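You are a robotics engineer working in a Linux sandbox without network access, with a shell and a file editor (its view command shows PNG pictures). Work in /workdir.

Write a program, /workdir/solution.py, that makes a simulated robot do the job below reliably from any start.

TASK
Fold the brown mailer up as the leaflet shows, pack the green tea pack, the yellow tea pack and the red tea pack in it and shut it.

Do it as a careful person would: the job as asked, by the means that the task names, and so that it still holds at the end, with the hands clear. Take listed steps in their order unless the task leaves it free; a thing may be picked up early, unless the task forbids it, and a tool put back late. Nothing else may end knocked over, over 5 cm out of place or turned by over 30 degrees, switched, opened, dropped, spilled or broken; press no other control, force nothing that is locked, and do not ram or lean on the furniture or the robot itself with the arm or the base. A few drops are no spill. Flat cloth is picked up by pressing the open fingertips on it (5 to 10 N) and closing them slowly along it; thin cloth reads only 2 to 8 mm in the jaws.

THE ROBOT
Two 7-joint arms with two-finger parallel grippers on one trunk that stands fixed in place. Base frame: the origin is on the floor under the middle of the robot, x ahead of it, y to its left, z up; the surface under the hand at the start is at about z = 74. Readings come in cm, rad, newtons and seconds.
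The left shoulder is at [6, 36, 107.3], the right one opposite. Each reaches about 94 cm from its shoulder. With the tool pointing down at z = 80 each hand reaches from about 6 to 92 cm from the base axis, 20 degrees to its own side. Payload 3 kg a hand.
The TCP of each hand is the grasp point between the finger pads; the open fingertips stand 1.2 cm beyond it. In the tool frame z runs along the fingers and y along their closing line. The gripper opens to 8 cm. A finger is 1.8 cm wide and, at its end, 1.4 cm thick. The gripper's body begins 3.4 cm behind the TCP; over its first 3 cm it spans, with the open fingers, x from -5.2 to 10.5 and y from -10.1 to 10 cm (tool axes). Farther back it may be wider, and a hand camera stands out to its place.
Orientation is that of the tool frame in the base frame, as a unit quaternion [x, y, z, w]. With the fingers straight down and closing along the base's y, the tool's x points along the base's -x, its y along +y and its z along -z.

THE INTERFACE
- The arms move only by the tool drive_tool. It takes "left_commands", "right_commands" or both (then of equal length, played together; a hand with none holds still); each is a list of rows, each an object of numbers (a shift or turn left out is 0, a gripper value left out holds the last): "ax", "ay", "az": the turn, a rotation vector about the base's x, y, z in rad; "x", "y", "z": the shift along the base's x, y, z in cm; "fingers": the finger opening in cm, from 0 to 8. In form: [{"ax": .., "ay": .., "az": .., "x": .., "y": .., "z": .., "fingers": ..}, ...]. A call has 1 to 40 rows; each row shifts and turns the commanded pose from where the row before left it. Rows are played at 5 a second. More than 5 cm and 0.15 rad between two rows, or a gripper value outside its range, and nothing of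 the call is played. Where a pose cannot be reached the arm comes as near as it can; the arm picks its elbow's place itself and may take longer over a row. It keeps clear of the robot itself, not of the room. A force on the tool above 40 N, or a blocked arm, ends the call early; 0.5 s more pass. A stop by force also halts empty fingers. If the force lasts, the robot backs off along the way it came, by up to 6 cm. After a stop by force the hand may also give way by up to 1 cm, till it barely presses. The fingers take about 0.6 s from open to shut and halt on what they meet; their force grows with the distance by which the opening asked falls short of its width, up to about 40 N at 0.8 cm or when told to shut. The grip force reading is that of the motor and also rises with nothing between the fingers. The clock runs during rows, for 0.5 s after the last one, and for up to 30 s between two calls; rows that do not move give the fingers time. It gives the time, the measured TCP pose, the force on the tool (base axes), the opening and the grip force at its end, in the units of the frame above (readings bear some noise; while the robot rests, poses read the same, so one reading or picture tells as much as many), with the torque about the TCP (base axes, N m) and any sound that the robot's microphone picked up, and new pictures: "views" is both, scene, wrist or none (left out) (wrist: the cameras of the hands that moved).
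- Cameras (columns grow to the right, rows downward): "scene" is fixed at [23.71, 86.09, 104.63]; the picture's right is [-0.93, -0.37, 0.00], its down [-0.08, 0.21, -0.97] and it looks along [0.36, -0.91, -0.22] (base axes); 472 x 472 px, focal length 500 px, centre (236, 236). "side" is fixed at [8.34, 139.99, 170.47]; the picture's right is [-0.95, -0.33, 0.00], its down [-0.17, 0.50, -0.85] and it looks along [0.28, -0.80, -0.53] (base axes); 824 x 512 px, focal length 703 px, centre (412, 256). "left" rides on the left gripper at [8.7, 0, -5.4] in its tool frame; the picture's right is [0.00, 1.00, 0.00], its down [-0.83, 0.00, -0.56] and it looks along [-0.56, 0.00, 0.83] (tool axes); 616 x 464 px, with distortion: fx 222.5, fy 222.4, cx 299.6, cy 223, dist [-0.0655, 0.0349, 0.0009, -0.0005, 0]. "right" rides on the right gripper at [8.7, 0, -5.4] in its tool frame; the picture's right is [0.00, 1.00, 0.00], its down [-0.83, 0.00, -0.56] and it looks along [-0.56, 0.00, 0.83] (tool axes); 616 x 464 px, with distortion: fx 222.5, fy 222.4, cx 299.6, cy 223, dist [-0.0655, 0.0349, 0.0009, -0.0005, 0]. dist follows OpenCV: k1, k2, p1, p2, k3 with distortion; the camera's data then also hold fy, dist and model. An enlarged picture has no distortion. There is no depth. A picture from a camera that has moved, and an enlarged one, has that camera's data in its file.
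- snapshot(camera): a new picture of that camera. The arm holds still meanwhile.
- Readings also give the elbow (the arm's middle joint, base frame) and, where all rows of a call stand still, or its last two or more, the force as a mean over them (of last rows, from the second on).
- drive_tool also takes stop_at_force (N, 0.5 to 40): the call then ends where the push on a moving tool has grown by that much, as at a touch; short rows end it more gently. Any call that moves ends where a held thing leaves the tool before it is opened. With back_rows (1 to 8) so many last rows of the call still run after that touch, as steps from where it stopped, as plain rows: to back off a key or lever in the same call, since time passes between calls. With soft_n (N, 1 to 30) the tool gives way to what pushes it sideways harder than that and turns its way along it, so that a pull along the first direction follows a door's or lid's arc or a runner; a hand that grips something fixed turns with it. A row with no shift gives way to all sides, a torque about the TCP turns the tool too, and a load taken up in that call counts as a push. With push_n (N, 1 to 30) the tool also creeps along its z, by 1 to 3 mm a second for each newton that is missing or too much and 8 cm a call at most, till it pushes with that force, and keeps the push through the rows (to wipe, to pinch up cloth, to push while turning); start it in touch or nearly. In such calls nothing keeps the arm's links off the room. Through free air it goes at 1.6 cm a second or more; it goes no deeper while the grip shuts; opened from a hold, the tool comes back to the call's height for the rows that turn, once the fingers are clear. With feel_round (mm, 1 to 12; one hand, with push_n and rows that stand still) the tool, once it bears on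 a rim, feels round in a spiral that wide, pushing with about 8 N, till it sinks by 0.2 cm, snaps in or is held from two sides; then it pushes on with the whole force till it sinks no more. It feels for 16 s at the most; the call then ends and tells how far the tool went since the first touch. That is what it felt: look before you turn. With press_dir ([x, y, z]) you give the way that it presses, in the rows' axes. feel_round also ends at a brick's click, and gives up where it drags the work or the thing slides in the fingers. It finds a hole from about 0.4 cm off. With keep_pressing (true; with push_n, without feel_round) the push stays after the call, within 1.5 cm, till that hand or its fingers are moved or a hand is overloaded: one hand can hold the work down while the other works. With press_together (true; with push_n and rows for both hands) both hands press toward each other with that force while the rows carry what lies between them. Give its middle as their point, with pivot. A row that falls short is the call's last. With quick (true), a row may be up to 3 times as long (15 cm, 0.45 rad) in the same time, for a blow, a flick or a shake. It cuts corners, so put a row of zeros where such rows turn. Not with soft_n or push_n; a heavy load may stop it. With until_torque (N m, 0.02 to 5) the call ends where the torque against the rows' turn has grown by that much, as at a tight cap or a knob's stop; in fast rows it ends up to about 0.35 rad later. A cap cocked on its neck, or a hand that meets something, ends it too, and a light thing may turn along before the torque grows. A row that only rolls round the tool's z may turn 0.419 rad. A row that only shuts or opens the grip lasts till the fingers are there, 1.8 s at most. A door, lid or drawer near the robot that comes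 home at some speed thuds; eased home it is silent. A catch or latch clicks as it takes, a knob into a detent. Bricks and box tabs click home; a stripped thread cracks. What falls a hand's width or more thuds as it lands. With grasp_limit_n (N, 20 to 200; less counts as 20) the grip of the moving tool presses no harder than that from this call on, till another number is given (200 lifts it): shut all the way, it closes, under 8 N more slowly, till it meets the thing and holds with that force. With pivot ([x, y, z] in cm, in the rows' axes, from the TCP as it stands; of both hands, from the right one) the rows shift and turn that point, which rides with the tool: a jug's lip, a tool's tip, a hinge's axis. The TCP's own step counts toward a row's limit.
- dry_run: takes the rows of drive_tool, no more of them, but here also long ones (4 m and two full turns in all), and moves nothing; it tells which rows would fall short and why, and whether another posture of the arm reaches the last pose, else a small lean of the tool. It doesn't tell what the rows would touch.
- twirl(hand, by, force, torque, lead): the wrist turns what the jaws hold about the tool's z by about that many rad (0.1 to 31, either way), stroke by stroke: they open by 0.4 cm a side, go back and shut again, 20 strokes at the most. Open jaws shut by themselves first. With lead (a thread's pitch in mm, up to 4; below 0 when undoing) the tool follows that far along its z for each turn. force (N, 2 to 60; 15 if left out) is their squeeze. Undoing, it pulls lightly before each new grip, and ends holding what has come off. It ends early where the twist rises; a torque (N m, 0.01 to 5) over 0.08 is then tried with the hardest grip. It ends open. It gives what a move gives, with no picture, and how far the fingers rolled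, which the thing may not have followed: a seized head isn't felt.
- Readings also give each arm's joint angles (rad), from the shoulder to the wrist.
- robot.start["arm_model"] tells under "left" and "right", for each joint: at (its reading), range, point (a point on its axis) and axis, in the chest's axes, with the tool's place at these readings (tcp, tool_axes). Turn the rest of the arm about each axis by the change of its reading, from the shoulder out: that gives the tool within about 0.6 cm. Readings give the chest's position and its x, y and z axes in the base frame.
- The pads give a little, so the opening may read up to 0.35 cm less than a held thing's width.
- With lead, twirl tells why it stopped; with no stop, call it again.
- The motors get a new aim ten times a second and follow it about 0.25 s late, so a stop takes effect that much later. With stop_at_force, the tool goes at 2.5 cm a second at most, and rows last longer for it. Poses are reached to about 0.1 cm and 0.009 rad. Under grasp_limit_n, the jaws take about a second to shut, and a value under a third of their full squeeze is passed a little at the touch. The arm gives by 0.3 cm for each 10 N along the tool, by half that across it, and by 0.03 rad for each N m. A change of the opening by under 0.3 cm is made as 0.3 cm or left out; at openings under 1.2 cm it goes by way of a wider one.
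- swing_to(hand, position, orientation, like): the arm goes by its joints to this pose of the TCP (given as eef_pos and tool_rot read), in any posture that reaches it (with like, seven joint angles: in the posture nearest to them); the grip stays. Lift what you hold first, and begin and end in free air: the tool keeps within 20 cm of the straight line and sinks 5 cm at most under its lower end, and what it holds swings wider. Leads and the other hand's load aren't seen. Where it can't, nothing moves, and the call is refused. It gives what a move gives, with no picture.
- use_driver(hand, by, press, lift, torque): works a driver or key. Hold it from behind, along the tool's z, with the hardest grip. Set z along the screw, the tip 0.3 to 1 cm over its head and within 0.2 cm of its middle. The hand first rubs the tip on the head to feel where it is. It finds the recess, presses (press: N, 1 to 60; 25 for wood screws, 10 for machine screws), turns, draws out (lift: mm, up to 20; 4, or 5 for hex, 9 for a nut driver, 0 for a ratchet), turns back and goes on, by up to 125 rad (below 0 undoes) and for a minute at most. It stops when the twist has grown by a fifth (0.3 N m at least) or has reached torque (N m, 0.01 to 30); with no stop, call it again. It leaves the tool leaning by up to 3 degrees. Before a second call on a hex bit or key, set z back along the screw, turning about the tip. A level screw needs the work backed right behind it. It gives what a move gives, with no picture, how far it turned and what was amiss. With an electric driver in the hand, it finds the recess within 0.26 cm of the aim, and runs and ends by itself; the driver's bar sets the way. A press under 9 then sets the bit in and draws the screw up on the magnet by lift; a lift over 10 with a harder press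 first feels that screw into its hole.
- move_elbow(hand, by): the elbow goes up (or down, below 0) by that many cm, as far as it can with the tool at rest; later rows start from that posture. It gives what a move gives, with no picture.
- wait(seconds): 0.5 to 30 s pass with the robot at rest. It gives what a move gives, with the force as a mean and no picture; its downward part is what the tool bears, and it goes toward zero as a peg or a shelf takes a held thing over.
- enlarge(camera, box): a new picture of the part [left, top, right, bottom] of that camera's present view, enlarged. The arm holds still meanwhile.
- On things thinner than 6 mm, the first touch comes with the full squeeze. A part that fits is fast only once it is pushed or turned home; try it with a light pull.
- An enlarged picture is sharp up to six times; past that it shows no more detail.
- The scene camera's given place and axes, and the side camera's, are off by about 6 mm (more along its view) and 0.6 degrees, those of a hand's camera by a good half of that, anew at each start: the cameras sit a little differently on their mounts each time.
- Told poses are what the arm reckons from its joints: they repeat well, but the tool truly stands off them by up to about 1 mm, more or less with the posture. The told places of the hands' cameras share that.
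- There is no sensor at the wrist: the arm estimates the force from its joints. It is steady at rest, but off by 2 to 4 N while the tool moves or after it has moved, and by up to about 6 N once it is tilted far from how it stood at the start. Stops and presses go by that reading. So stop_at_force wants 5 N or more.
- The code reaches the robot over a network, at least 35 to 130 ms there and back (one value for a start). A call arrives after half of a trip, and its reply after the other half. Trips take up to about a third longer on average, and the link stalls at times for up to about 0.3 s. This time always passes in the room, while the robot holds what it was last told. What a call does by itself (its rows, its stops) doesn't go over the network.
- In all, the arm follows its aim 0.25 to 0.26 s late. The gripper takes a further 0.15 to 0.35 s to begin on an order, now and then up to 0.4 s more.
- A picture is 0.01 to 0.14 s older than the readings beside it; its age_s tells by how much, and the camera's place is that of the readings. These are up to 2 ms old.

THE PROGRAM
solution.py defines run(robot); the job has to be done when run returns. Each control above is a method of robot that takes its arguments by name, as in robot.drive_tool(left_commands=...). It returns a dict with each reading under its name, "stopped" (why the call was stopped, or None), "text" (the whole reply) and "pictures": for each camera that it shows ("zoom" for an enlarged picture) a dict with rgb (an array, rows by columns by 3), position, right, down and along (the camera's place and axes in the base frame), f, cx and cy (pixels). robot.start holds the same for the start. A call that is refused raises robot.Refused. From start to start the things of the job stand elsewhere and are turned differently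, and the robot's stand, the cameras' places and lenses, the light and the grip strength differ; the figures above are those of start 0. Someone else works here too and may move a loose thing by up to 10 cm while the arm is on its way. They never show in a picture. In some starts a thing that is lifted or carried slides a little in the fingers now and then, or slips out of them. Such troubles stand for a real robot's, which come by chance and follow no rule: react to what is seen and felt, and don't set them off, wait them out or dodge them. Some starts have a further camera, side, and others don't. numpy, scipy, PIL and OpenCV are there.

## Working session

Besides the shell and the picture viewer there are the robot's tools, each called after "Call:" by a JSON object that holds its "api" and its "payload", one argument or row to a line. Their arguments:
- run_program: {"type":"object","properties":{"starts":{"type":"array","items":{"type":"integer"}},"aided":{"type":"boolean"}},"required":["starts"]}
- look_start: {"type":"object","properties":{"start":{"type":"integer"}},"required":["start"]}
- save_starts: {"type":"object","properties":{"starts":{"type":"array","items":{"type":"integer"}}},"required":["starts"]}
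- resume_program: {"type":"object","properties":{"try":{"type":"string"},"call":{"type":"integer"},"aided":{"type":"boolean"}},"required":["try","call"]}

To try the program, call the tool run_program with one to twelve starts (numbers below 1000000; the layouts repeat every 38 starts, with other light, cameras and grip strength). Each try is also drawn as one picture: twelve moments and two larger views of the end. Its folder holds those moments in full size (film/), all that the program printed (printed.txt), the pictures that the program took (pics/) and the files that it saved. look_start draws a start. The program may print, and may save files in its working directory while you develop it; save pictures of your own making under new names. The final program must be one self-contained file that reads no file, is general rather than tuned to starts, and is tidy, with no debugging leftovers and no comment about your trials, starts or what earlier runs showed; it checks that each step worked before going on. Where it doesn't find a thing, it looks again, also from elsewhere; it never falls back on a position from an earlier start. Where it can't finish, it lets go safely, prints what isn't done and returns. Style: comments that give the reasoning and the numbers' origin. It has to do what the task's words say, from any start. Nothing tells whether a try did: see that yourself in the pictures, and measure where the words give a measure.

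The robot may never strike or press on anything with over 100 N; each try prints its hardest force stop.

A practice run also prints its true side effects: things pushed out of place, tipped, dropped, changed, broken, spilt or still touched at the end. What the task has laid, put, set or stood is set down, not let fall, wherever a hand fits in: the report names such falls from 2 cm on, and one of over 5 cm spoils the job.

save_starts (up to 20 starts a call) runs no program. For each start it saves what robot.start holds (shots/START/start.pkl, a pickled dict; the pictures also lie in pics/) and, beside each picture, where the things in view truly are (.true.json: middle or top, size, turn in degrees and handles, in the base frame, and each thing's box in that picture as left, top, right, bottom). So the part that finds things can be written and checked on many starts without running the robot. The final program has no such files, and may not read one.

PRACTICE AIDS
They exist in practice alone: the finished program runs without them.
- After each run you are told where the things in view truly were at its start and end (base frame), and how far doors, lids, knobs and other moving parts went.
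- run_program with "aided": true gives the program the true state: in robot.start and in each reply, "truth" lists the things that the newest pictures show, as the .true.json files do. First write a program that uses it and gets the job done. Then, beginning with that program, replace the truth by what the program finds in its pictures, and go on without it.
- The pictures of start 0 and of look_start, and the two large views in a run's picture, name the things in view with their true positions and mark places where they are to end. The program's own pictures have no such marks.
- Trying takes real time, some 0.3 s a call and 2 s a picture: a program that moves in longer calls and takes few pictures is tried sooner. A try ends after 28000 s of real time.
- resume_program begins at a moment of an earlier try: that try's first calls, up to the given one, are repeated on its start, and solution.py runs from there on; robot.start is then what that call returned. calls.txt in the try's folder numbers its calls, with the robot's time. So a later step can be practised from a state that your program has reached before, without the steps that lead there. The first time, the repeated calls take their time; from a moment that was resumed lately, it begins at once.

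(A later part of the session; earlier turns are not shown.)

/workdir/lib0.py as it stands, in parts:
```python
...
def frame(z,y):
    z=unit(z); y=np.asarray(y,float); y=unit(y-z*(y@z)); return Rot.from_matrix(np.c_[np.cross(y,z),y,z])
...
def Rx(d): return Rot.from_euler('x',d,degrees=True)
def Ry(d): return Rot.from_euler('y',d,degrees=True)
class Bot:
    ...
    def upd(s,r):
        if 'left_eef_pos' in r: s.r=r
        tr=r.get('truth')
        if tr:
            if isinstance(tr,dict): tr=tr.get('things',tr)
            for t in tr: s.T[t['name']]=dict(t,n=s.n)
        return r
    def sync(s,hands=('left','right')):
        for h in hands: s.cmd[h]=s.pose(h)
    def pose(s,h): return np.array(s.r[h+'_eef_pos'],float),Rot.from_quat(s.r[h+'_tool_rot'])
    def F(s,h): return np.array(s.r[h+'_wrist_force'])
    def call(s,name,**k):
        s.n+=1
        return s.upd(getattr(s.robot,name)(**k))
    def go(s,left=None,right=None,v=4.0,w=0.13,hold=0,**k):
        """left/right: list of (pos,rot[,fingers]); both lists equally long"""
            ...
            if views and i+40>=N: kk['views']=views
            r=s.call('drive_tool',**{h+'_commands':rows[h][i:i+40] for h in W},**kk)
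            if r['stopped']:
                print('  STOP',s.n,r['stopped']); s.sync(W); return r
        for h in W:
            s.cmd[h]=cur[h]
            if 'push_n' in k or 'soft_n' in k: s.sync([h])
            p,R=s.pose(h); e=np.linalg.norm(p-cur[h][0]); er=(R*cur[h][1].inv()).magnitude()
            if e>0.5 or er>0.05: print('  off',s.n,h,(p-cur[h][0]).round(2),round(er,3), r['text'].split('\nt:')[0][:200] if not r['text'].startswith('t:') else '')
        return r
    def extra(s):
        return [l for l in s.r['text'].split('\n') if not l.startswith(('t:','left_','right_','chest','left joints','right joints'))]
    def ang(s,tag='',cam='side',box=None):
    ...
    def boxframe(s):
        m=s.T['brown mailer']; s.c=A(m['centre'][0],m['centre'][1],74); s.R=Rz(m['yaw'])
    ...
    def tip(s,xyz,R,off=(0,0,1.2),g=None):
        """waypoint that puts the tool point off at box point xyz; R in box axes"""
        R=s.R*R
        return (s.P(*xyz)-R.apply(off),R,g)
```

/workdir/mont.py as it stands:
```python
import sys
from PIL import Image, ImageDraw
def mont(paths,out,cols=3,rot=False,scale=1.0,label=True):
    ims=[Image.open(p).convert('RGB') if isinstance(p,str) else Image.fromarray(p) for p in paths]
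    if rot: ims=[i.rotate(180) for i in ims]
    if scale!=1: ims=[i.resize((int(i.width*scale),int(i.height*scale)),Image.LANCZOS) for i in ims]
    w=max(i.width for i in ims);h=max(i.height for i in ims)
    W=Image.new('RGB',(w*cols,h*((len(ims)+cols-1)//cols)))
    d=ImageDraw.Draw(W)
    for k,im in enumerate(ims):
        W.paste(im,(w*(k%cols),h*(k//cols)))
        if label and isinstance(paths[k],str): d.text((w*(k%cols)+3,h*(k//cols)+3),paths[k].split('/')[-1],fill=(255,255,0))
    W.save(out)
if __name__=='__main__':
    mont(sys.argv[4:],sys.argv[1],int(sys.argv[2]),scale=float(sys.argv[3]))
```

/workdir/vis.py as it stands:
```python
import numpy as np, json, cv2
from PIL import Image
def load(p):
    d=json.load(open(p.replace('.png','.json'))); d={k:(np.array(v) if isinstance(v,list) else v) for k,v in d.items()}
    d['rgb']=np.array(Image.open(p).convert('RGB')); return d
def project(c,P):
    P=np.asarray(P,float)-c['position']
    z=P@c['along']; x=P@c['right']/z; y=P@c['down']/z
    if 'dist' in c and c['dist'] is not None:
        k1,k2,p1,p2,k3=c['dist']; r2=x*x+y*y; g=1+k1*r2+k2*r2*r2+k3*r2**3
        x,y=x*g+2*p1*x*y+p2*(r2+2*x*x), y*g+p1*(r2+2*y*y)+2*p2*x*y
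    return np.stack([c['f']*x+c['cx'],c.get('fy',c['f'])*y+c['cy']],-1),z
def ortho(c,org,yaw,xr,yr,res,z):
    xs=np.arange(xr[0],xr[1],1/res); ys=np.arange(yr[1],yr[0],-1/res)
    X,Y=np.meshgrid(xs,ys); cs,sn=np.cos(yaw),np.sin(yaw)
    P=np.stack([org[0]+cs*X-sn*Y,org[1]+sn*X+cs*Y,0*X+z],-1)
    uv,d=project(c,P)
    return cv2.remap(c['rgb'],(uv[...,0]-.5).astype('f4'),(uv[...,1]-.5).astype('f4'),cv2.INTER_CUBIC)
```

Call:
{"api": "run_program", "payload": {
  "starts": [3],
  "aided": true
}}

```text
start 3: the program ran to its end; ended at 39 s after 25 calls; force stops 2, the hardest at 40 N; side effects: parcel is still touched; picture: runs/011_start3/film.png
truly, at the start (base frame, cm): brown mailer middle [47.5, 0.8, 74.1], turned -92.0 degrees; green tea pack middle [53.7, 28.7, 75.5], turned -91.0 degrees; brown mailer inside top [47.9, 0.8, 74.3], turned -92.0 degrees; yellow tea pack middle [42.1, -27.5, 75.5], turned 102.0 degrees; red tea pack middle [55.7, -27.3, 75.5], turned -172.0 degrees; brown mailer left back ear middle [56.6, 12.6, 74.1], turned to 0.0 degrees (shut 90.0, open 0.0); brown mailer left lid wing middle [65.5, 11.0, 74.1], turned to 0.0 degrees (shut 90.0, open 0.0); brown mailer left inner wall middle [48.2, 20.0, 74.1], turned to 0.0 degrees (shut 90.0, open 0.0); brown mailer left wall top middle [48.1, 16.8, 74.1], turned to 0.0 degrees (shut 90.0, open 0.0); brown mailer left outer wall middle [48.0, 13.6, 74.1], turned to -0.0 degrees (shut 90.0, open 0.0); brown mailer right inner wall middle [46.7, -18.3, 74.1], turned to 0.0 degrees (shut 90.0, open 0.0); brown mailer right wall top middle [46.9, -15.2, 74.1], turned to 0.0 degrees (shut 90.0, open 0.0); brown mailer right back ear middle [55.7, -11.6,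 74.1], turned to 0.0 degrees (shut 90.0, open 0.0); brown mailer right outer wall middle [47.0, -11.9, 74.1], turned to -0.0 degrees (shut 90.0, open 0.0); brown mailer back wall middle [56.3, 0.5, 74.1], turned to -0.0 degrees (shut 90.0, open 0.0); brown mailer right lid wing middle [64.6, -10.7, 74.1], turned to 0.0 degrees (shut 90.0, open 0.0)
truly, at the end (base frame, cm): brown mailer middle [48.4, 1.0, 74.2], turned -90.0 degrees; green tea pack middle [53.7, 28.7, 75.5], turned -91.0 degrees; brown mailer inside top [48.8, 1.0, 74.3], turned -90.0 degrees; yellow tea pack middle [42.1, -27.5, 75.5], turned 102.0 degrees; red tea pack middle [55.7, -27.3, 75.5], turned -172.0 degrees; brown mailer left outer wall middle [48.4, 13.7, 74.2], turned to 0.0 degrees (shut 90.0, open 0.0); brown mailer back wall middle [57.2, 0.9, 74.2], turned to -0.0 degrees (shut 90.0, open 0.0); brown mailer front wall middle [39.6, 1.0, 74.2], turned to 0.0 degrees (shut 90.0, open 0.0); brown mailer left back ear middle [57.1, 13.0, 74.2], turned to 0.0 degrees (shut 90.0, open 0.0); brown mailer left wall top middle [48.5, 16.9, 74.2], turned to -0.0 degrees (shut 90.0, open 0.0); brown mailer left front ear middle [39.8, 13.1, 74.2], turned to 0.0 degrees (shut 90.0, open 0.0); brown mailer right front ear middle [39.6, -11.1, 74.2], turned to 0.0 degrees (shut 90.0, open 0.0); brown mailer left inner wall middle [48.5, 20.1, 74.2], turned to -0.0 degrees (shut 90.0, open 0.0); brown mailer right outer wall middle [48.3, -11.8, 74.2], turned to 0.0 degrees (shut 90.0, open 0.0); brown mailer lid middle [65.8, 0.8, 74.1], turned to 0.0 degrees (shut 90.0, open 0.0); brown mailer right back ear middle [56.9, -11.2, 74.2], turned to 0.0 degrees (shut 90.0, open 0.0)
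truly, parts that move: brown mailer left back ear turns from 90 (shut) to 0 (open) degrees: 0 at the start, 0 to 0 on the way, 0 at the end; brown mailer left lid wing turns from 90 (shut) to 0 (open) degrees: 0 at the start, 0 to 0 on the way, 0 at the end; brown mailer left inner wall turns from 90 (shut) to 0 (open) degrees: 0 at the start, 0 to 0 on the way, -0 at the end; brown mailer left wall top turns from 90 (shut) to 0 (open) degrees: 0 at the start, 0 to 0 on the way, -0 at the end; brown mailer left outer wall turns from 90 (shut) to 0 (open) degrees: -0 at the start, -0 to -0 on the way, 0 at the end; brown mailer right inner wall turns from 90 (shut) to 0 (open) degrees: 0 at the start, 0 to 0 on the way, 0 at the end; brown mailer right wall top turns from 90 (shut) to 0 (open) degrees: 0 at the start, 0 to 0 on the way, -0 at the end; brown mailer right back ear turns from 90 (shut) to 0 (open) degrees: 0 at the start, 0 to 0 on the way, 0 at the end
  off 3 left [-0.03 -0.02  0.9 ] 0.002 
[48.62  5.15 75.73] [-6.6  1.3 21.6]
-11.7 [34.31 -3.7  75.28] [ 0.4 -0.5 -0.9] [-6.4  1.3 21.6]
  STOP 6 stopped in row 3 (left hand): the force on the tool passed its limit at 40 N (the readings are from after the stop); the commanded pose is now the measured one
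-11.3 [34.45 -3.76 75.29] [ 0.1  0.1 -0.7] [ 0.1 -1.2  2.5]
  STOP 7 stopped in row 3 (right hand): the force on the tool passed its limit at 40 N (the readings are from after the stop); the commanded pose is now the measured one
-11.0 [34.7  -3.74 75.23] [-0.1  0.2 -0.3] [-0.5 -1.4  3.1]
[9] 5  | [48.3, 1.0, 74.1] -90.0 0 FL [-0.4 -1.4  2.1] FR [-0.6 -0.4 -0.4]
[11] 10  | [48.3, 1.0, 74.1] -90.0 0 FL [-0.4 -1.5  1.9] FR [-1.3 -0.7  0. ]
[13] 20  | [48.3, 1.0, 74.2] -90.0 0 FL [-0.2 -1.5  1.9] FR [-1.4 -0.6 -0.4]
[15] 30  | [48.3, 1.0, 74.2] -90.0 0 FL [-0.3 -1.5  1.9] FR [-1.  -1.8 -0.9]
  off 16 right [-0.41  0.02 -0.36] 0.003 
[17] 45  | [48.4, 1.0, 74.2] -90.0 0 FL [-0.1 -1.5  1.9] FR [-0.8 -0.2 -0.4]
  off 18 right [-1.53  0.06 -1.  ] 0.003 
[19] 60  | [48.4, 1.0, 74.2] -90.0 0 FL [-0.1 -1.4  1.9] FR [-0.9 -0.3 -0.5]
  off 20 right [-2.83  0.1  -1.32] 0.003 
[21] 75  | [48.4, 1.0, 74.2] -90.0 0 FL [ 0.  -1.5  1.9] FR [-0.9 -0.3 -0.4]
  off 22 right [-2.83  0.08 -1.27] 0.003 
[23] free  | [48.4, 1.0, 74.2] -90.0 0 FL [-0.4 -1.2  2.6] FR [-0.9  0.  -0.8]
[25] 10s  | [48.4, 1.0, 74.2] -90.0 0 FL [-0.5 -1.5  2.4] FR [-0.8 -0.1 -0.8]
```

```bash
cd /workdir; ls runs/011_start3/film; python3 -c "
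from mont import *
import glob
z=sorted(glob.glob('runs/011_start3/film/*.png'))
p=sorted(glob.glob('runs/011_start3/pics/*right.png'))
mont([z[2],z[4],z[9],p[1]],'m1.png',4,False)
"
```

```text
00_0s.png
01_7s.png
02_7s.png
03_13s.png
04_13s.png
05_19s.png
06_19s.png
07_24s.png
08_24s.png
09_39s.png
10_39s.png
11_39s.png
```

View /workdir/m1.png

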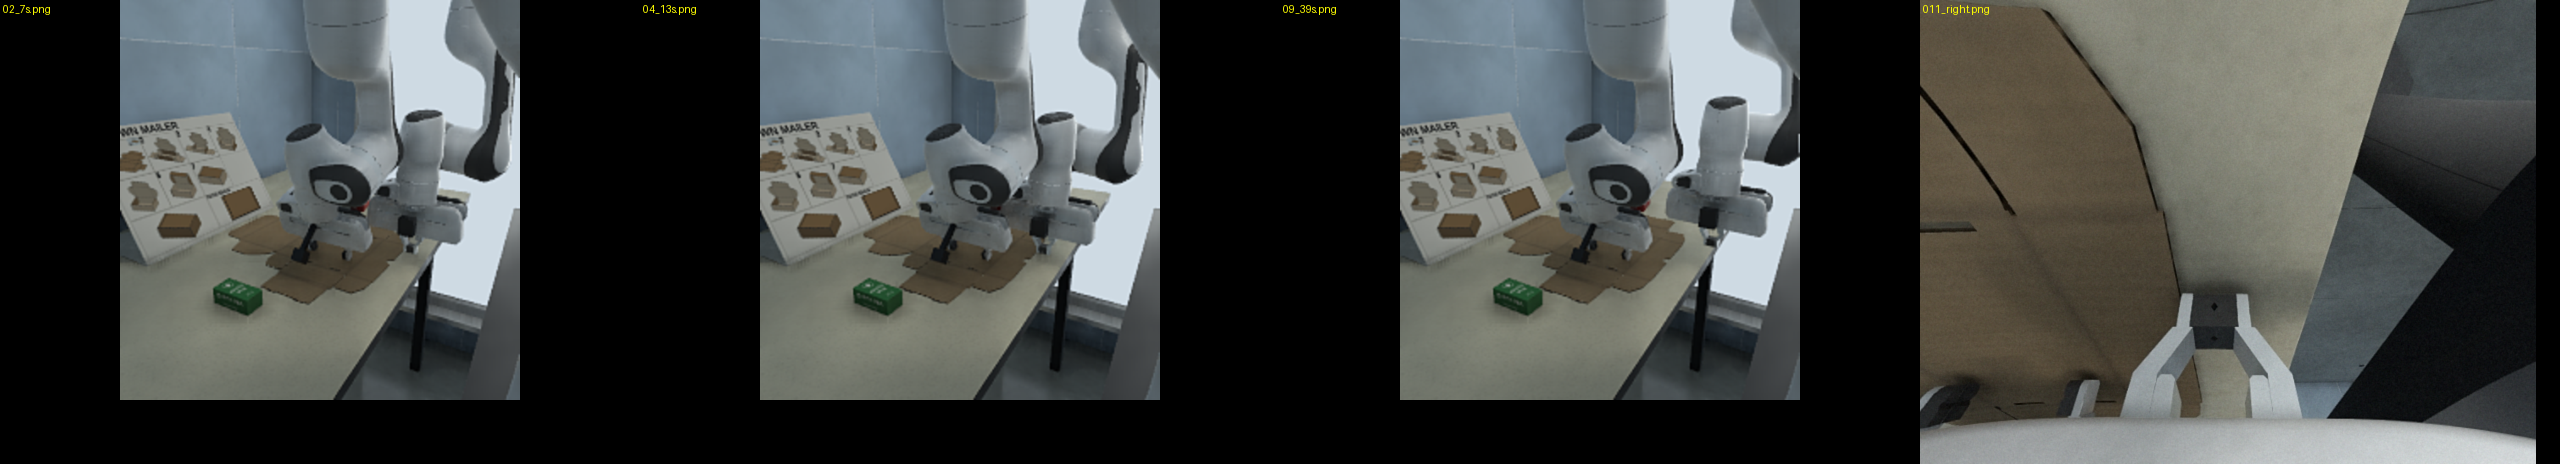

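```bash
cd /workdir; cat > e.py <<'E'
def run(robot):
    b=Bot(robot); b.boxframe()
    RL=Ry(-20)*frame([0,0,-1],[0,1,0])
    RR=Ry(8)*frame([0,0,-1],[0,-1,0])
    b.go(left=b.tip((-7,0,12),RL,g=7),right=b.tip((7,-14,12),RR,g=0))
    b.go(left=b.tip((-7,0,1.5),RL),right=b.tip((7,-14,1),RR))
    b.go(left=b.tip((-7,0,-0.2),RL),v=0.4,hold=2)
    print(b.pose('left')[0],b.F('left'),b.r['left_joint angles'],b.r['right_joint angles'])
    off=(0.7,-1.35,1.2)
    b.go(right=b.tip((7,-13,0.06),RR,off),hold=2,v=.5)
    for y in (-11.7,-11.3,-11.0):
        b.go(right=b.tip((7,y,0.06),RR,off),hold=2,v=.3)
        print(y,b.pose('right')[0],b.F('right'),b.F('left'))
    print(b.r['left_joint angles'],b.r['right_joint angles'])
    r=5.1; a0=0
    for a1 in (5,10,20,30,45,60,75):
        b.go(right=[b.tip((7,-5.91-(r+min(a,.6)*.5)*np.cos(a),0.06+5.5*np.sin(a)*(1-.12*a)),RR,off) for a in np.radians(np.arange(a0+2.5,a1+1,2.5))],hold=2)
        b.ang(a1,'right'); a0=a1
    b.go(right=b.tip((7,-14,5),RR,off),hold=2)
    b.ang('free','right')
    b.call('wait',seconds=10); b.ang('10s','right')
E
cat lib0.py e.py > solution.py
```

```text
(no output)
```

Call:
{"api": "run_program", "payload": {
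  "starts": [3],
  "aided": true
}}

```text
start 3: the program ran to its end; ended at 40 s after 25 calls; force stops 1, the hardest at 40 N; side effects: parcel is still touched; picture: runs/012_start3/film.png
truly, at the start (base frame, cm): brown mailer middle [47.5, 0.8, 74.1], turned -92.0 degrees; green tea pack middle [53.7, 28.7, 75.5], turned -91.0 degrees; brown mailer inside top [47.9, 0.8, 74.3], turned -92.0 degrees; yellow tea pack middle [42.1, -27.5, 75.5], turned 102.0 degrees; red tea pack middle [55.7, -27.3, 75.5], turned -172.0 degrees; brown mailer left back ear middle [56.6, 12.6, 74.1], turned to 0.0 degrees (shut 90.0, open 0.0); brown mailer left lid wing middle [65.5, 11.0, 74.1], turned to 0.0 degrees (shut 90.0, open 0.0); brown mailer left inner wall middle [48.2, 20.0, 74.1], turned to 0.0 degrees (shut 90.0, open 0.0); brown mailer left wall top middle [48.1, 16.8, 74.1], turned to 0.0 degrees (shut 90.0, open 0.0); brown mailer left outer wall middle [48.0, 13.6, 74.1], turned to -0.0 degrees (shut 90.0, open 0.0); brown mailer right inner wall middle [46.7, -18.3, 74.1], turned to 0.0 degrees (shut 90.0, open 0.0); brown mailer right wall top middle [46.9, -15.2, 74.1], turned to 0.0 degrees (shut 90.0, open 0.0); brown mailer right back ear middle [55.7, -11.6, 74.1], turned to 0.0 degrees (shut 90.0, open 0.0); brown mailer right outer wall middle [47.0, -11.9, 74.1], turned to -0.0 degrees (shut 90.0, open 0.0); brown mailer back wall middle [56.3, 0.5, 74.1], turned to -0.0 degrees (shut 90.0, open 0.0); brown mailer right lid wing middle [64.6, -10.7, 74.1], turned to 0.0 degrees (shut 90.0, open 0.0)
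truly, at the end (base frame, cm): brown mailer middle [48.1, 0.9, 74.1], turned -91.0 degrees; green tea pack middle [53.7, 28.7, 75.5], turned -91.0 degrees; brown mailer inside top [48.5, 0.9, 74.3], turned -91.0 degrees; yellow tea pack middle [42.1, -27.5, 75.5], turned 102.0 degrees; red tea pack middle [55.7, -27.3, 75.5], turned -172.0 degrees; brown mailer left outer wall middle [48.3, 13.7, 74.2], turned to 0.0 degrees (shut 90.0, open 0.0); brown mailer left wall top middle [48.3, 16.9, 74.2], turned to -0.0 degrees (shut 90.0, open 0.0); brown mailer left front ear middle [39.6, 13.2, 74.2], turned to 0.0 degrees (shut 90.0, open 0.0); brown mailer left back ear middle [56.9, 13.0, 74.2], turned to 0.0 degrees (shut 90.0, open 0.0); brown mailer right front ear middle [39.3, -11.1, 74.2], turned to 0.0 degrees (shut 90.0, open 0.0); brown mailer front wall middle [39.4, 1.1, 74.2], turned to 0.3 degrees (shut 90.0, open 0.0); brown mailer back wall middle [57.0, 0.8, 74.1], turned to -0.0 degrees (shut 90.0, open 0.0); brown mailer left inner wall middle [48.4, 20.1, 74.2], turned to -0.0 degrees (shut 90.0, open 0.0); brown mailer right outer wall middle [48.0, -11.8, 74.2], turned to 0.0 degrees (shut 90.0, open 0.0); brown mailer left lid wing middle [65.8, 11.6, 74.2], turned to 0.0 degrees (shut 90.0, open 0.0); brown mailer lid middle [65.6, 0.7, 74.1], turned to -0.0 degrees (shut 90.0, open 0.0)
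truly, parts that move: brown mailer left back ear turns from 90 (shut) to 0 (open) degrees: 0 at the start, 0 to 0 on the way, 0 at the end; brown mailer left lid wing turns from 90 (shut) to 0 (open) degrees: 0 at the start, 0 to 0 on the way, 0 at the end; brown mailer left inner wall turns from 90 (shut) to 0 (open) degrees: 0 at the start, 0 to 0 on the way, -0 at the end; brown mailer left wall top turns from 90 (shut) to 0 (open) degrees: 0 at the start, 0 to 0 on the way, -0 at the end; brown mailer left outer wall turns from 90 (shut) to 0 (open) degrees: -0 at the start, -0 to -0 on the way, 0 at the end; brown mailer right inner wall turns from 90 (shut) to 0 (open) degrees: 0 at the start, 0 to 0 on the way, -0 at the end; brown mailer right wall top turns from 90 (shut) to 0 (open) degrees: 0 at the start, 0 to 0 on the way, -0 at the end; brown mailer right back ear turns from 90 (shut) to 0 (open) degrees: 0 at the start, 0 to 0 on the way, 0 at the end
  off 3 left [0.08 0.07 0.81] 0.008 
[47.84  8.28 75.74] [-5.6 -0.4 19.9] [0.082, 0.571, 0.485, 2.393, 0.604, 0.094, -1.719] [0.576, 0.387, 0.274, 2.7, 0.319, -0.04, -1.03]
  STOP 5 stopped in row 4 (right hand): the force on the tool passed its limit at 40 N (the readings are from after the stop); the commanded pose is now the measured one
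-11.7 [33.39 -5.15 75.35] [-1.8 -0.7  0.5] [-0.4 -1.   4.1]
-11.3 [34.66 -5.29 75.35] [-1.6  0.2 -0.7] [-0.1 -1.6  2.2]
-11.0 [34.92 -5.3  75.35] [-2.4 -0.8 -0.6] [-0.1 -1.4  2.2]
[0.079, 0.571, 0.489, 2.395, 0.604, 0.094, -1.719] [0.586, 0.431, 0.241, 2.642, 0.298, -0.026, -1.033]
[9] 5  | [48.1, 1.0, 74.1] -91.0 0 FL [-0.5 -1.7  2.3] FR [-1.4 -0.8 -1.3]
[11] 10  | [48.1, 1.0, 74.1] -91.0 0 FL [-0.7 -1.8  2.4] FR [-1.7 -0.9 -1.2]
[13] 20  | [48.1, 1.0, 74.1] -91.0 0 FL [-0.6 -1.8  2.3] FR [-1.7 -0.1 -0.9]
[15] 30  | [48.1, 1.0, 74.1] -91.0 0 FL [-0.5 -2.   2.1] FR [-1.9 -1.3 -0.3]
[17] 45  | [48.1, 1.0, 74.1] -91.0 0 FL [-0.5 -1.8  2.3] FR [-2.3 -1.1 -0.2]
[19] 60  | [48.1, 1.0, 74.1] -91.0 0 FL [-0.5 -1.8  2.3] FR [-1.4 -0.2 -0.9]
[21] 75  | [48.1, 1.0, 74.1] -91.0 0 FL [-0.5 -1.7  2.2] FR [-0.9  0.4 -1. ]
[23] free  | [48.1, 0.9, 74.1] -91.0 0 FL [-0.8 -1.8  2.5] FR [-0.7  0.2  0.7]
[25] 10s  | [48.1, 0.9, 74.1] -91.0 0 FL [-0.7 -2.   2.3] FR [-0.7  0.1  0.7]
```

```bash
cd /workdir; cat > e.py <<'E'
def run(robot):
    b=Bot(robot); b.ang('','left'); b.boxframe()
    D0=frame([0,0,-1],[-1,0,0])
    R=Rx(-40)*D0; off=(-0.8,0,1.2)
    b.go(left=b.tip((0,3,5),R,off,g=8))
    b.go(left=b.tip((0,3,1),R,off,g=8),hold=1)
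    b.go(left=b.tip((0,3,0.1),R,off),v=0.4,hold=2)
    b.go(left=b.tip((0,-4,0.1),R,off),v=1)
    b.go(left=b.tip((0,-4,6),R,off),v=1); b.ang('drag','left'); b.boxframe()
    RL=Ry(-20)*frame([0,0,-1],[0,1,0])
    RR=Ry(8)*frame([0,0,-1],[0,-1,0])
    b.go(left=b.tip((-7,1,12),RL,g=6),right=b.tip((7,-16,12),RR,g=0))
    b.go(left=b.tip((-7,1,1.5),RL),right=b.tip((7,-15,1),RR))
    b.go(left=b.tip((-7,1,0.),RL),v=0.4,hold=2)
    print(b.pose('left')[0],b.F('left'))
    off=(0,-1.35,0.8)
    b.go(right=b.tip((7,-12.5,0.0),RR,off),hold=2,v=.5)
    for y in (-11.7,-11.3,-11.0):
        b.go(right=b.tip((7,y,0.0),RR,off),hold=2,v=.3)
        print(y,b.pose('right')[0],b.F('right'),b.F('left'))
    r=5.1; a0=0
    for a1 in (5,10,20,30,45,60,75):
        b.go(right=[b.tip((7,-5.91-(r+min(a,.6)*.5)*np.cos(a),0.0+5.5*np.sin(a)*(1-.12*a)),RR,off) for a in np.radians(np.arange(a0+2.5,a1+1,2.5))],hold=2)
        b.ang(a1,'right'); a0=a1
    b.go(right=b.tip((7,-14,5),RR,off),hold=2)
    b.ang('free','right')
    b.call('wait',seconds=10); b.ang('10s','right')
E
cat lib0.py e.py > solution.py
```

```text
(no output)
```

Call:
{"api": "resume_program", "payload": {
  "try": "010_start3",
  "call": 19,
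  "aided": true
}}

```text
start 3: the program ran to its end; ended at 73 s after 32 calls; force stops 1, the hardest at 40 N; side effects: parcel is still touched; picture: runs/013_start3/film.png
truly, at the start (base frame, cm): brown mailer middle [47.5, 0.8, 74.1], turned -92.0 degrees; green tea pack middle [53.7, 28.7, 75.5], turned -91.0 degrees; brown mailer inside top [47.9, 0.8, 74.3], turned -92.0 degrees; yellow tea pack middle [42.1, -27.5, 75.5], turned 102.0 degrees; red tea pack middle [55.7, -27.3, 75.5], turned -172.0 degrees; brown mailer left back ear middle [56.6, 12.6, 74.1], turned to 0.0 degrees (shut 90.0, open 0.0); brown mailer left lid wing middle [65.5, 11.0, 74.1], turned to 0.0 degrees (shut 90.0, open 0.0); brown mailer left inner wall middle [48.2, 20.0, 74.1], turned to 0.0 degrees (shut 90.0, open 0.0); brown mailer left wall top middle [48.1, 16.8, 74.1], turned to 0.0 degrees (shut 90.0, open 0.0); brown mailer left outer wall middle [48.0, 13.6, 74.1], turned to -0.0 degrees (shut 90.0, open 0.0); brown mailer right inner wall middle [46.7, -18.3, 74.1], turned to 0.0 degrees (shut 90.0, open 0.0); brown mailer right wall top middle [46.9, -15.2, 74.1], turned to 0.0 degrees (shut 90.0, open 0.0); brown mailer right back ear middle [55.7, -11.6, 74.1], turned to 0.0 degrees (shut 90.0, open 0.0); brown mailer right outer wall middle [47.0, -11.9, 74.1], turned to -0.0 degrees (shut 90.0, open 0.0); brown mailer back wall middle [56.3, 0.5, 74.1], turned to -0.0 degrees (shut 90.0, open 0.0); brown mailer right lid wing middle [64.6, -10.7, 74.1], turned to 0.0 degrees (shut 90.0, open 0.0)
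truly, at the end (base frame, cm): brown mailer middle [39.3, 0.9, 74.1], turned -89.0 degrees; green tea pack middle [53.7, 28.7, 75.5], turned -91.0 degrees; brown mailer inside top [39.7, 0.9, 74.3], turned -89.0 degrees; yellow tea pack middle [42.1, -27.5, 75.5], turned 102.0 degrees; red tea pack middle [55.7, -27.3, 75.5], turned -172.0 degrees; brown mailer left outer wall middle [39.1, 13.6, 74.2], turned to 0.0 degrees (shut 90.0, open 0.0); brown mailer left wall top middle [39.1, 16.9, 74.2], turned to 0.0 degrees (shut 90.0, open 0.0); brown mailer left back ear middle [47.8, 13.1, 74.2], turned to 0.0 degrees (shut 90.0, open 0.0); brown mailer right front ear middle [30.8, -11.3, 74.2], turned to 0.0 degrees (shut 90.0, open 0.0); brown mailer back wall middle [48.1, 1.0, 74.1], turned to -0.0 degrees (shut 90.0, open 0.0); brown mailer left front ear middle [30.5, 12.9, 74.2], turned to 0.1 degrees (shut 90.0, open 0.0); brown mailer front wall middle [30.5, 0.8, 74.2], turned to 0.0 degrees (shut 90.0, open 0.0); brown mailer left inner wall middle [39.0, 20.1, 74.2], turned to 0.0 degrees (shut 90.0, open 0.0); brown mailer left lid wing middle [56.7, 12.0, 74.2], turned to 0.0 degrees (shut 90.0, open 0.0); brown mailer right outer wall middle [39.5, -11.9, 74.2], turned to 0.0 degrees (shut 90.0, open 0.0); brown mailer lid middle [56.7, 1.1, 74.1], turned to 0.0 degrees (shut 90.0, open 0.0)
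truly, parts that move: brown mailer left back ear turns from 90 (shut) to 0 (open) degrees: 0 at the start, 0 to 0 on the way, 0 at the end; brown mailer left lid wing turns from 90 (shut) to 0 (open) degrees: 0 at the start, 0 to 0 on the way, 0 at the end; brown mailer left inner wall turns from 90 (shut) to 0 (open) degrees: 0 at the start, 0 to 0 on the way, 0 at the end; brown mailer left wall top turns from 90 (shut) to 0 (open) degrees: 0 at the start, 0 to 0 on the way, 0 at the end; brown mailer left outer wall turns from 90 (shut) to 0 (open) degrees: -0 at the start, -0 to 0.1 on the way, 0 at the end; brown mailer right inner wall turns from 90 (shut) to 0 (open) degrees: 0 at the start, 0 to 0 on the way, -0 at the end; brown mailer right wall top turns from 90 (shut) to 0 (open) degrees: 0 at the start, 0 to 0 on the way, 0 at the end; brown mailer right back ear turns from 90 (shut) to 0 (open) degrees: 0 at the start, 0 to 0 on the way, 0 at the end
[1]   | [43.6, 0.8, 74.1] -91.0 0 FL [-2.8  0.1  1.2] FR [-1.  -0.2 -1.2]
[7] drag  | [38.9, 0.7, 74.1] -91.0 0 FL [-2.3  0.4  0.1] FR [-1.2  0.7 -0.6]
  off 10 left [0.01 0.02 0.57] 0.006 
[40.04  8.11 75.7 ] [-4.2  0.9 20.1]
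-11.7 [25.74 -6.17 74.85] [-1.6  0.   0.1] [-4.1  0.8 20. ]
-11.3 [25.94 -6.22 74.84] [-6.8 -3.4  1.2] [-2.8  0.7 19.6]
  STOP 14 stopped in row 3 (left hand): the force on the tool passed its limit at 40 N (the readings are from after the stop); the commanded pose is now the measured one
-11.0 [26.28 -6.26 74.8 ] [-1.8 -0.8  0.2] [-2.   0.1  4.3]
[16] 5  | [39.3, 0.9, 74.2] -89.0 0 FL [-2.6 -0.8  1.9] FR [-1.3 -0.6 -0.5]
[18] 10  | [39.3, 0.9, 74.2] -89.0 0 FL [-2.6 -0.9  1.6] FR [-0.9 -0.5  0.3]
[20] 20  | [39.3, 0.9, 74.1] -89.0 0 FL [-2.5 -1.1  1.6] FR [-0.4 -1.6 -0.5]
[22] 30  | [39.3, 0.9, 74.1] -89.0 0 FL [-2.6 -1.   1.5] FR [-0.1 -0.6  0.4]
[24] 45  | [39.3, 0.9, 74.1] -89.0 0 FL [-2.4 -1.   1.4] FR [-1.1 -0.4 -0.2]
[26] 60  | [39.3, 0.9, 74.1] -89.0 0 FL [-2.4 -0.9  1.5] FR [ 0.2  0.6 -0.9]
[28] 75  | [39.3, 0.9, 74.1] -89.0 0 FL [-2.4 -0.8  1.5] FR [-0.3 -0.7 -1. ]
[30] free  | [39.3, 0.9, 74.1] -89.0 0 FL [-2.6 -0.8  1.6] FR [-1.6 -0.1  0.4]
[32] 10s  | [39.3, 0.9, 74.1] -89.0 0 FL [-2.5 -0.8  1.3] FR [-1.7 -0.2  0.4]
```

```bash
cd /workdir; python3 - <<'E'
from vis import *
from mont import *
import pickle
ims=[]
for p,z in (('runs/004_start0/pics/011_right.png',74),('shots/0/pics/000_side.png',74),('shots/3/pics/000_side.png',74),('shots/3/pics/000_left.png',74)):
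    c=load(p); o=ortho(c,[0,0],-np.pi/2,[-70,70],[-20,115],4,z); o=np.clip(o*1.8,0,255).astype('u1')
    for x in range(-10,111,10): cv2.line(o,(0,int((115-x)*4)),(560,int((115-x)*4)),(255,255,0)); cv2.putText(o,str(x),(2,int((115-x)*4)),0,.4,(255,0,0))
    ims.append(o)
mont(ims,'m1.png',4)
E
```

```text
(no output)
```

View /workdir/m1.png

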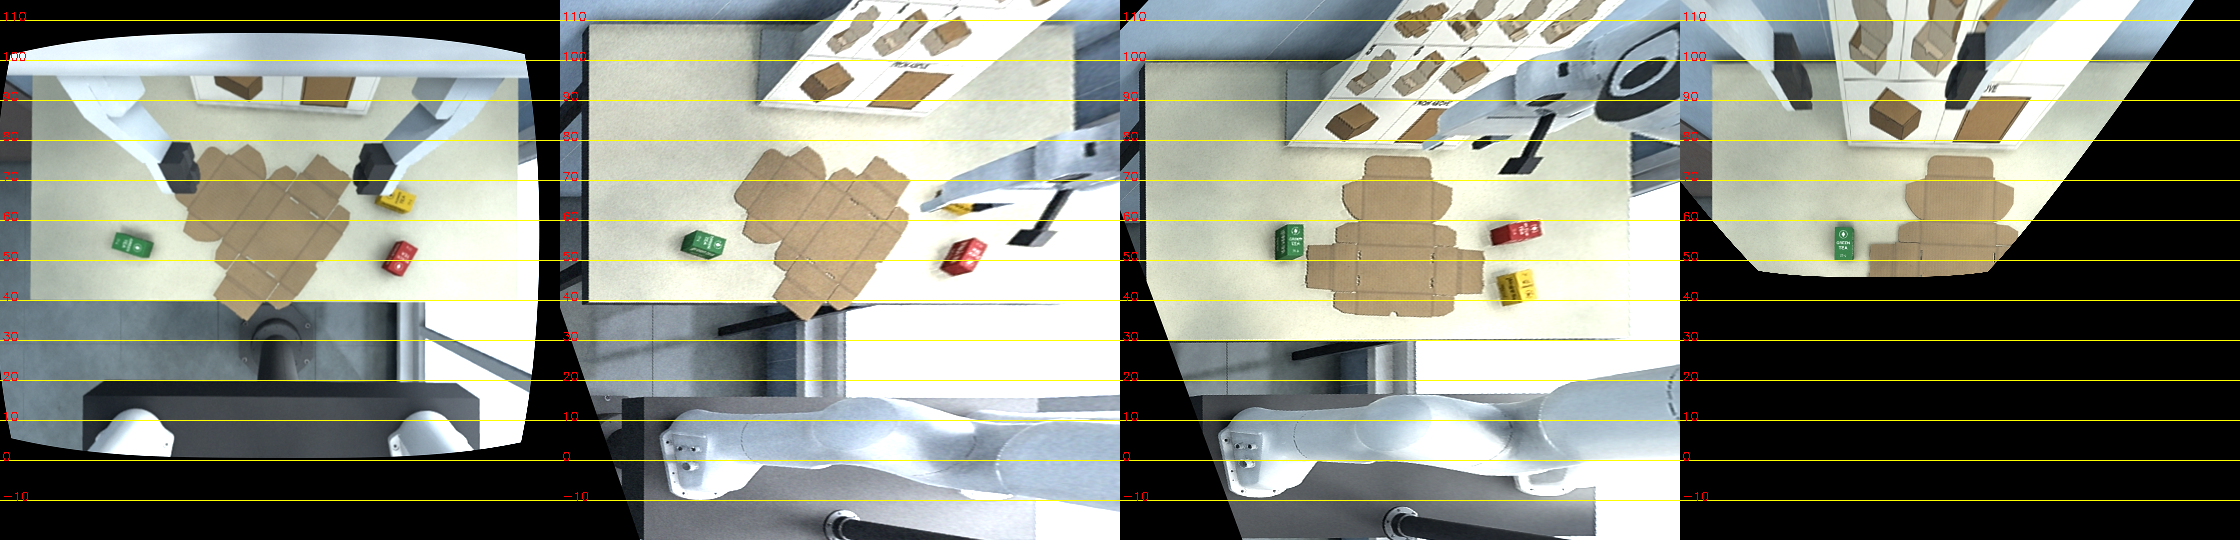

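```bash
cd /workdir; cat > e.py <<'E'
def run(robot):
    b=Bot(robot); b.boxframe()
    D0=frame([0,0,-1],[-1,0,0])
    RL=Ry(-20)*frame([0,0,-1],[0,1,0])
    RR=Rx(40)*D0; off=(-0.85,0,1.2)
    b.go(left=b.tip((-7,2,12),RL,g=4),right=b.tip((6,-16,12),RR,g=0))
    b.go(left=b.tip((-7,2,1.5),RL),right=b.tip((6,-14,-0.6),RR,off))
    b.go(left=b.tip((-7,2,0.2),RL),v=0.4,hold=2)
    b.go(right=b.tip((6,-11.2,-0.6),RR,off),hold=2,v=1)
    b.ang('under','right')
    r=5.2; a0=0
    def arc(a0,a1): return [b.tip((6,-5.91-r*np.cos(a)-.15*np.sin(a),0.15+r*np.sin(a)-.15*np.cos(a)),RR,off) for a in np.radians(np.linspace(a0,a1,2+abs(a1-a0)//4))]
    for a1 in (10,0,30,0,60,20,90,40,120,50):
        b.go(right=arc(a0,a1),hold=3)
        b.ang(a1,'right'); a0=a1
    b.go(right=b.tip((6,-14,5),RR,off),hold=2)
    b.ang('free','right')
    b.call('wait',seconds=10); b.ang('10s','right')
    b.call('wait',seconds=30); b.ang('40s','right')
E
cat lib0.py e.py > solution.py
```

```text
(no output)
```

Call:
{"api": "run_program", "payload": {
  "starts": [26],
  "aided": true
}}

```text
start 26: the program ran to its end; ended at 88 s after 31 calls; force stops 0; side effects: none; picture: runs/014_start26/film.png
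truly, at the start (base frame, cm): brown mailer middle [59.0, -10.0, 74.1], turned -91.0 degrees; green tea pack middle [79.3, 19.6, 75.5], turned -99.0 degrees; brown mailer inside top [59.4, -10.0, 74.3], turned -91.0 degrees; yellow tea pack middle [70.9, -37.1, 75.5], turned 90.0 degrees; red tea pack middle [87.6, -27.3, 75.5], turned 176.0 degrees; brown mailer left inner wall middle [59.3, 9.1, 74.1], turned to 0.0 degrees (shut 90.0, open 0.0); brown mailer left wall top middle [59.2, 5.9, 74.1], turned to 0.0 degrees (shut 90.0, open 0.0); brown mailer left front ear middle [50.5, 2.2, 74.1], turned to -0.0 degrees (shut 90.0, open 0.0); brown mailer left outer wall middle [59.2, 2.7, 74.1], turned to -0.0 degrees (shut 90.0, open 0.0); brown mailer left back ear middle [67.8, 2.0, 74.1], turned to 0.0 degrees (shut 90.0, open 0.0); brown mailer front wall middle [50.3, -9.9, 74.1], turned to -0.0 degrees (shut 90.0, open 0.0); brown mailer right front ear middle [50.2, -22.0, 74.1], turned to -0.0 degrees (shut 90.0, open 0.0); brown mailer right inner wall middle [58.8, -29.2, 74.1], turned to 0.0 degrees (shut 90.0, open 0.0); brown mailer right wall top middle [58.8, -26.0, 74.1], turned to 0.0 degrees (shut 90.0, open 0.0); brown mailer back wall middle [67.8, -10.1, 74.1], turned to -0.0 degrees (shut 90.0, open 0.0); brown mailer left lid wing middle [76.7, 0.6, 74.1], turned to 0.0 degrees (shut 90.0, open 0.0)
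truly, at the end (base frame, cm): brown mailer middle [59.0, -10.0, 74.1], turned -91.0 degrees; green tea pack middle [79.3, 19.6, 75.5], turned -99.0 degrees; brown mailer inside top [59.4, -10.0, 74.3], turned -91.0 degrees; yellow tea pack middle [70.9, -37.1, 75.5], turned 90.0 degrees; red tea pack middle [87.6, -27.3, 75.5], turned 176.0 degrees; brown mailer left outer wall middle [59.2, 2.7, 74.1], turned to -0.0 degrees (shut 90.0, open 0.0); brown mailer left back ear middle [67.8, 2.0, 74.1], turned to 0.0 degrees (shut 90.0, open 0.0); brown mailer left wall top middle [59.2, 5.9, 74.1], turned to 0.0 degrees (shut 90.0, open 0.0); brown mailer back wall middle [67.8, -10.1, 74.1], turned to -0.0 degrees (shut 90.0, open 0.0); brown mailer left front ear middle [50.5, 2.2, 74.1], turned to -0.0 degrees (shut 90.0, open 0.0); brown mailer left inner wall middle [59.3, 9.1, 74.1], turned to 0.0 degrees (shut 90.0, open 0.0); brown mailer front wall middle [50.3, -9.9, 74.1], turned to -0.0 degrees (shut 90.0, open 0.0); brown mailer right front ear middle [50.2, -22.0, 74.1], turned to -0.0 degrees (shut 90.0, open 0.0); brown mailer left lid wing middle [76.7, 0.6, 74.1], turned to 0.0 degrees (shut 90.0, open 0.0); brown mailer lid middle [76.5, -10.3, 74.1], turned to -0.0 degrees (shut 90.0, open 0.0); brown mailer right outer wall middle [58.9, -22.8, 74.1], turned to -0.0 degrees (shut 90.0, open 0.0)
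truly, parts that move: brown mailer left inner wall turns from 90 (shut) to 0 (open) degrees: 0 at the start, 0 to 0 on the way, 0 at the end; brown mailer left wall top turns from 90 (shut) to 0 (open) degrees: 0 at the start, 0 to 0 on the way, 0 at the end; brown mailer left front ear turns from 90 (shut) to 0 (open) degrees: -0 at the start, -0 to -0 on the way, -0 at the end; brown mailer left outer wall turns from 90 (shut) to 0 (open) degrees: -0 at the start, -0 to -0 on the way, -0 at the end; brown mailer left back ear turns from 90 (shut) to 0 (open) degrees: 0 at the start, 0 to 0 on the way, 0 at the end; brown mailer front wall turns from 90 (shut) to 0 (open) degrees: -0 at the start, -0 to -0 on the way, -0 at the end; brown mailer right front ear turns from 90 (shut) to 0 (open) degrees: -0 at the start, -0 to -0 on the way, -0 at the end; brown mailer right inner wall turns from 90 (shut) to 0 (open) degrees: 0 at the start, 0 to 0 on the way, 0 at the end
  off 2 left [-0.03  0.03  5.31] 0.006 
  off 2 right [-0.9   0.11  8.26] 0.006 
  off 3 left [-0.06  0.04  5.41] 0.005 
  off 4 right [-0.88  0.05  8.23] 0.005 
[5] under  | [59.0, -10.0, 74.1] -91.0 0 FL [2.8 2.5 0.1] FR [-5.4  1.9  1.6]
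  off 6 right [-0.9   0.06  8.21] 0.005 
[7] 10  | [59.0, -10.0, 74.1] -91.0 0 FL [2.3 2.7 0. ] FR [-4.   1.4  0.2]
  off 8 right [-0.92  0.05  8.25] 0.005 
[9] 0  | [59.0, -10.0, 74.1] -91.0 0 FL [ 2.5  2.6 -0.2] FR [-4.2  0.8  3. ]
  off 10 right [-0.9   0.06  8.19] 0.005 
[11] 30  | [59.0, -10.0, 74.1] -91.0 0 FL [ 2.4  2.9 -0.2] FR [-4.5  1.6  0.4]
  off 12 right [-0.87  0.02  8.27] 0.005 
[13] 0  | [59.0, -10.0, 74.1] -91.0 0 FL [2.3 2.7 0. ] FR [-3.9  0.6  2.8]
  off 14 right [-0.88  0.1   8.21] 0.005 
[15] 60  | [59.0, -10.0, 74.1] -91.0 0 FL [ 2.3  2.6 -0.2] FR [-5.7  0.9  0.7]
  off 16 right [-0.88  0.06  8.18] 0.005 
[17] 20  | [59.0, -10.0, 74.1] -91.0 0 FL [ 2.2  2.6 -0.4] FR [-3.6  0.9  1.9]
  off 18 right [-0.93  0.04  8.23] 0.005 
[19] 90  | [59.0, -10.0, 74.1] -91.0 0 FL [2.1 2.8 0. ] FR [-5.5  1.7  1.6]
  off 20 right [-0.88  0.11  8.2 ] 0.005 
[21] 40  | [59.0, -10.0, 74.1] -91.0 0 FL [2.7 2.5 0.1] FR [-2.5  0.6  2.6]
  off 22 right [-0.89  0.04  8.2 ] 0.005 
[23] 120  | [59.0, -10.0, 74.1] -91.0 0 FL [ 2.3  2.  -0.1] FR [-4.6  1.5  1.9]
  off 24 right [-0.85  0.09  8.2 ] 0.005 
[25] 50  | [59.0, -10.0, 74.1] -91.0 0 FL [ 2.8  2.3 -0.5] FR [-2.6  0.2  3.6]
  off 26 right [-0.86  0.05  8.2 ] 0.005 
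[27] free  | [59.0, -10.0, 74.1] -91.0 0 FL [ 2.9  2.7 -0.7] FR [-2.1  1.4  1.4]
[29] 10s  | [59.0, -10.0, 74.1] -91.0 0 FL [ 2.9  2.5 -0.9] FR [-2.   1.4  1.4]
[31] 40s  | [59.0, -10.0, 74.1] -91.0 0 FL [ 3.   2.5 -0.9] FR [-1.9  1.2  1.4]
```

```bash
cd /workdir; python3 - <<'E'
s=open('lib0.py').read()
s=s.replace("""        return s.upd(getattr(s.robot,name)(**k))""","""        r=getattr(s.robot,name)(**k)
        with open('log.txt','a') as f: f.write('#### %d %s\\n%s\\n'%(s.n,name,r['text']))
        return s.upd(r)""")
s=s.replace("""            if e>0.5 or er>0.05: print('  off',s.n,h,(p-cur[h][0]).round(2),round(er,3), r['text'].split('\\nt:')[0][:200] if not r['text'].startswith('t:') else '')""",
"""            if e>1.0 or er>0.05:
                print('  off',s.n,h,(p-cur[h][0]).round(2),round(er,3),s.extra()); s.sync([h])""")
open('lib0.py','w').write(s)
E
cat > e.py <<'E'
def run(robot):
    b=Bot(robot); b.boxframe()
    D0=frame([0,0,-1],[-1,0,0])
    RL=Ry(-20)*frame([0,0,-1],[0,1,0])
    RR=Rx(40)*D0; off=(-0.85,0,1.2)
    b.go(left=b.tip((-7,2,12),RL,g=4),right=b.tip((6,-16,12),RR,g=0))
    b.go(left=b.tip((-7,2,1.5),RL),right=b.tip((6,-14,-0.6),RR,off))
    print(b.r['text'])
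    r=robot.dry_run(left_commands=[{'z':-1}]*4); print(r['text'])
    r=robot.dry_run(right_commands=[{'z':-1}]*8); print(r['text'])
E
cat lib0.py e.py > solution.py
```

```text
(no output)
```

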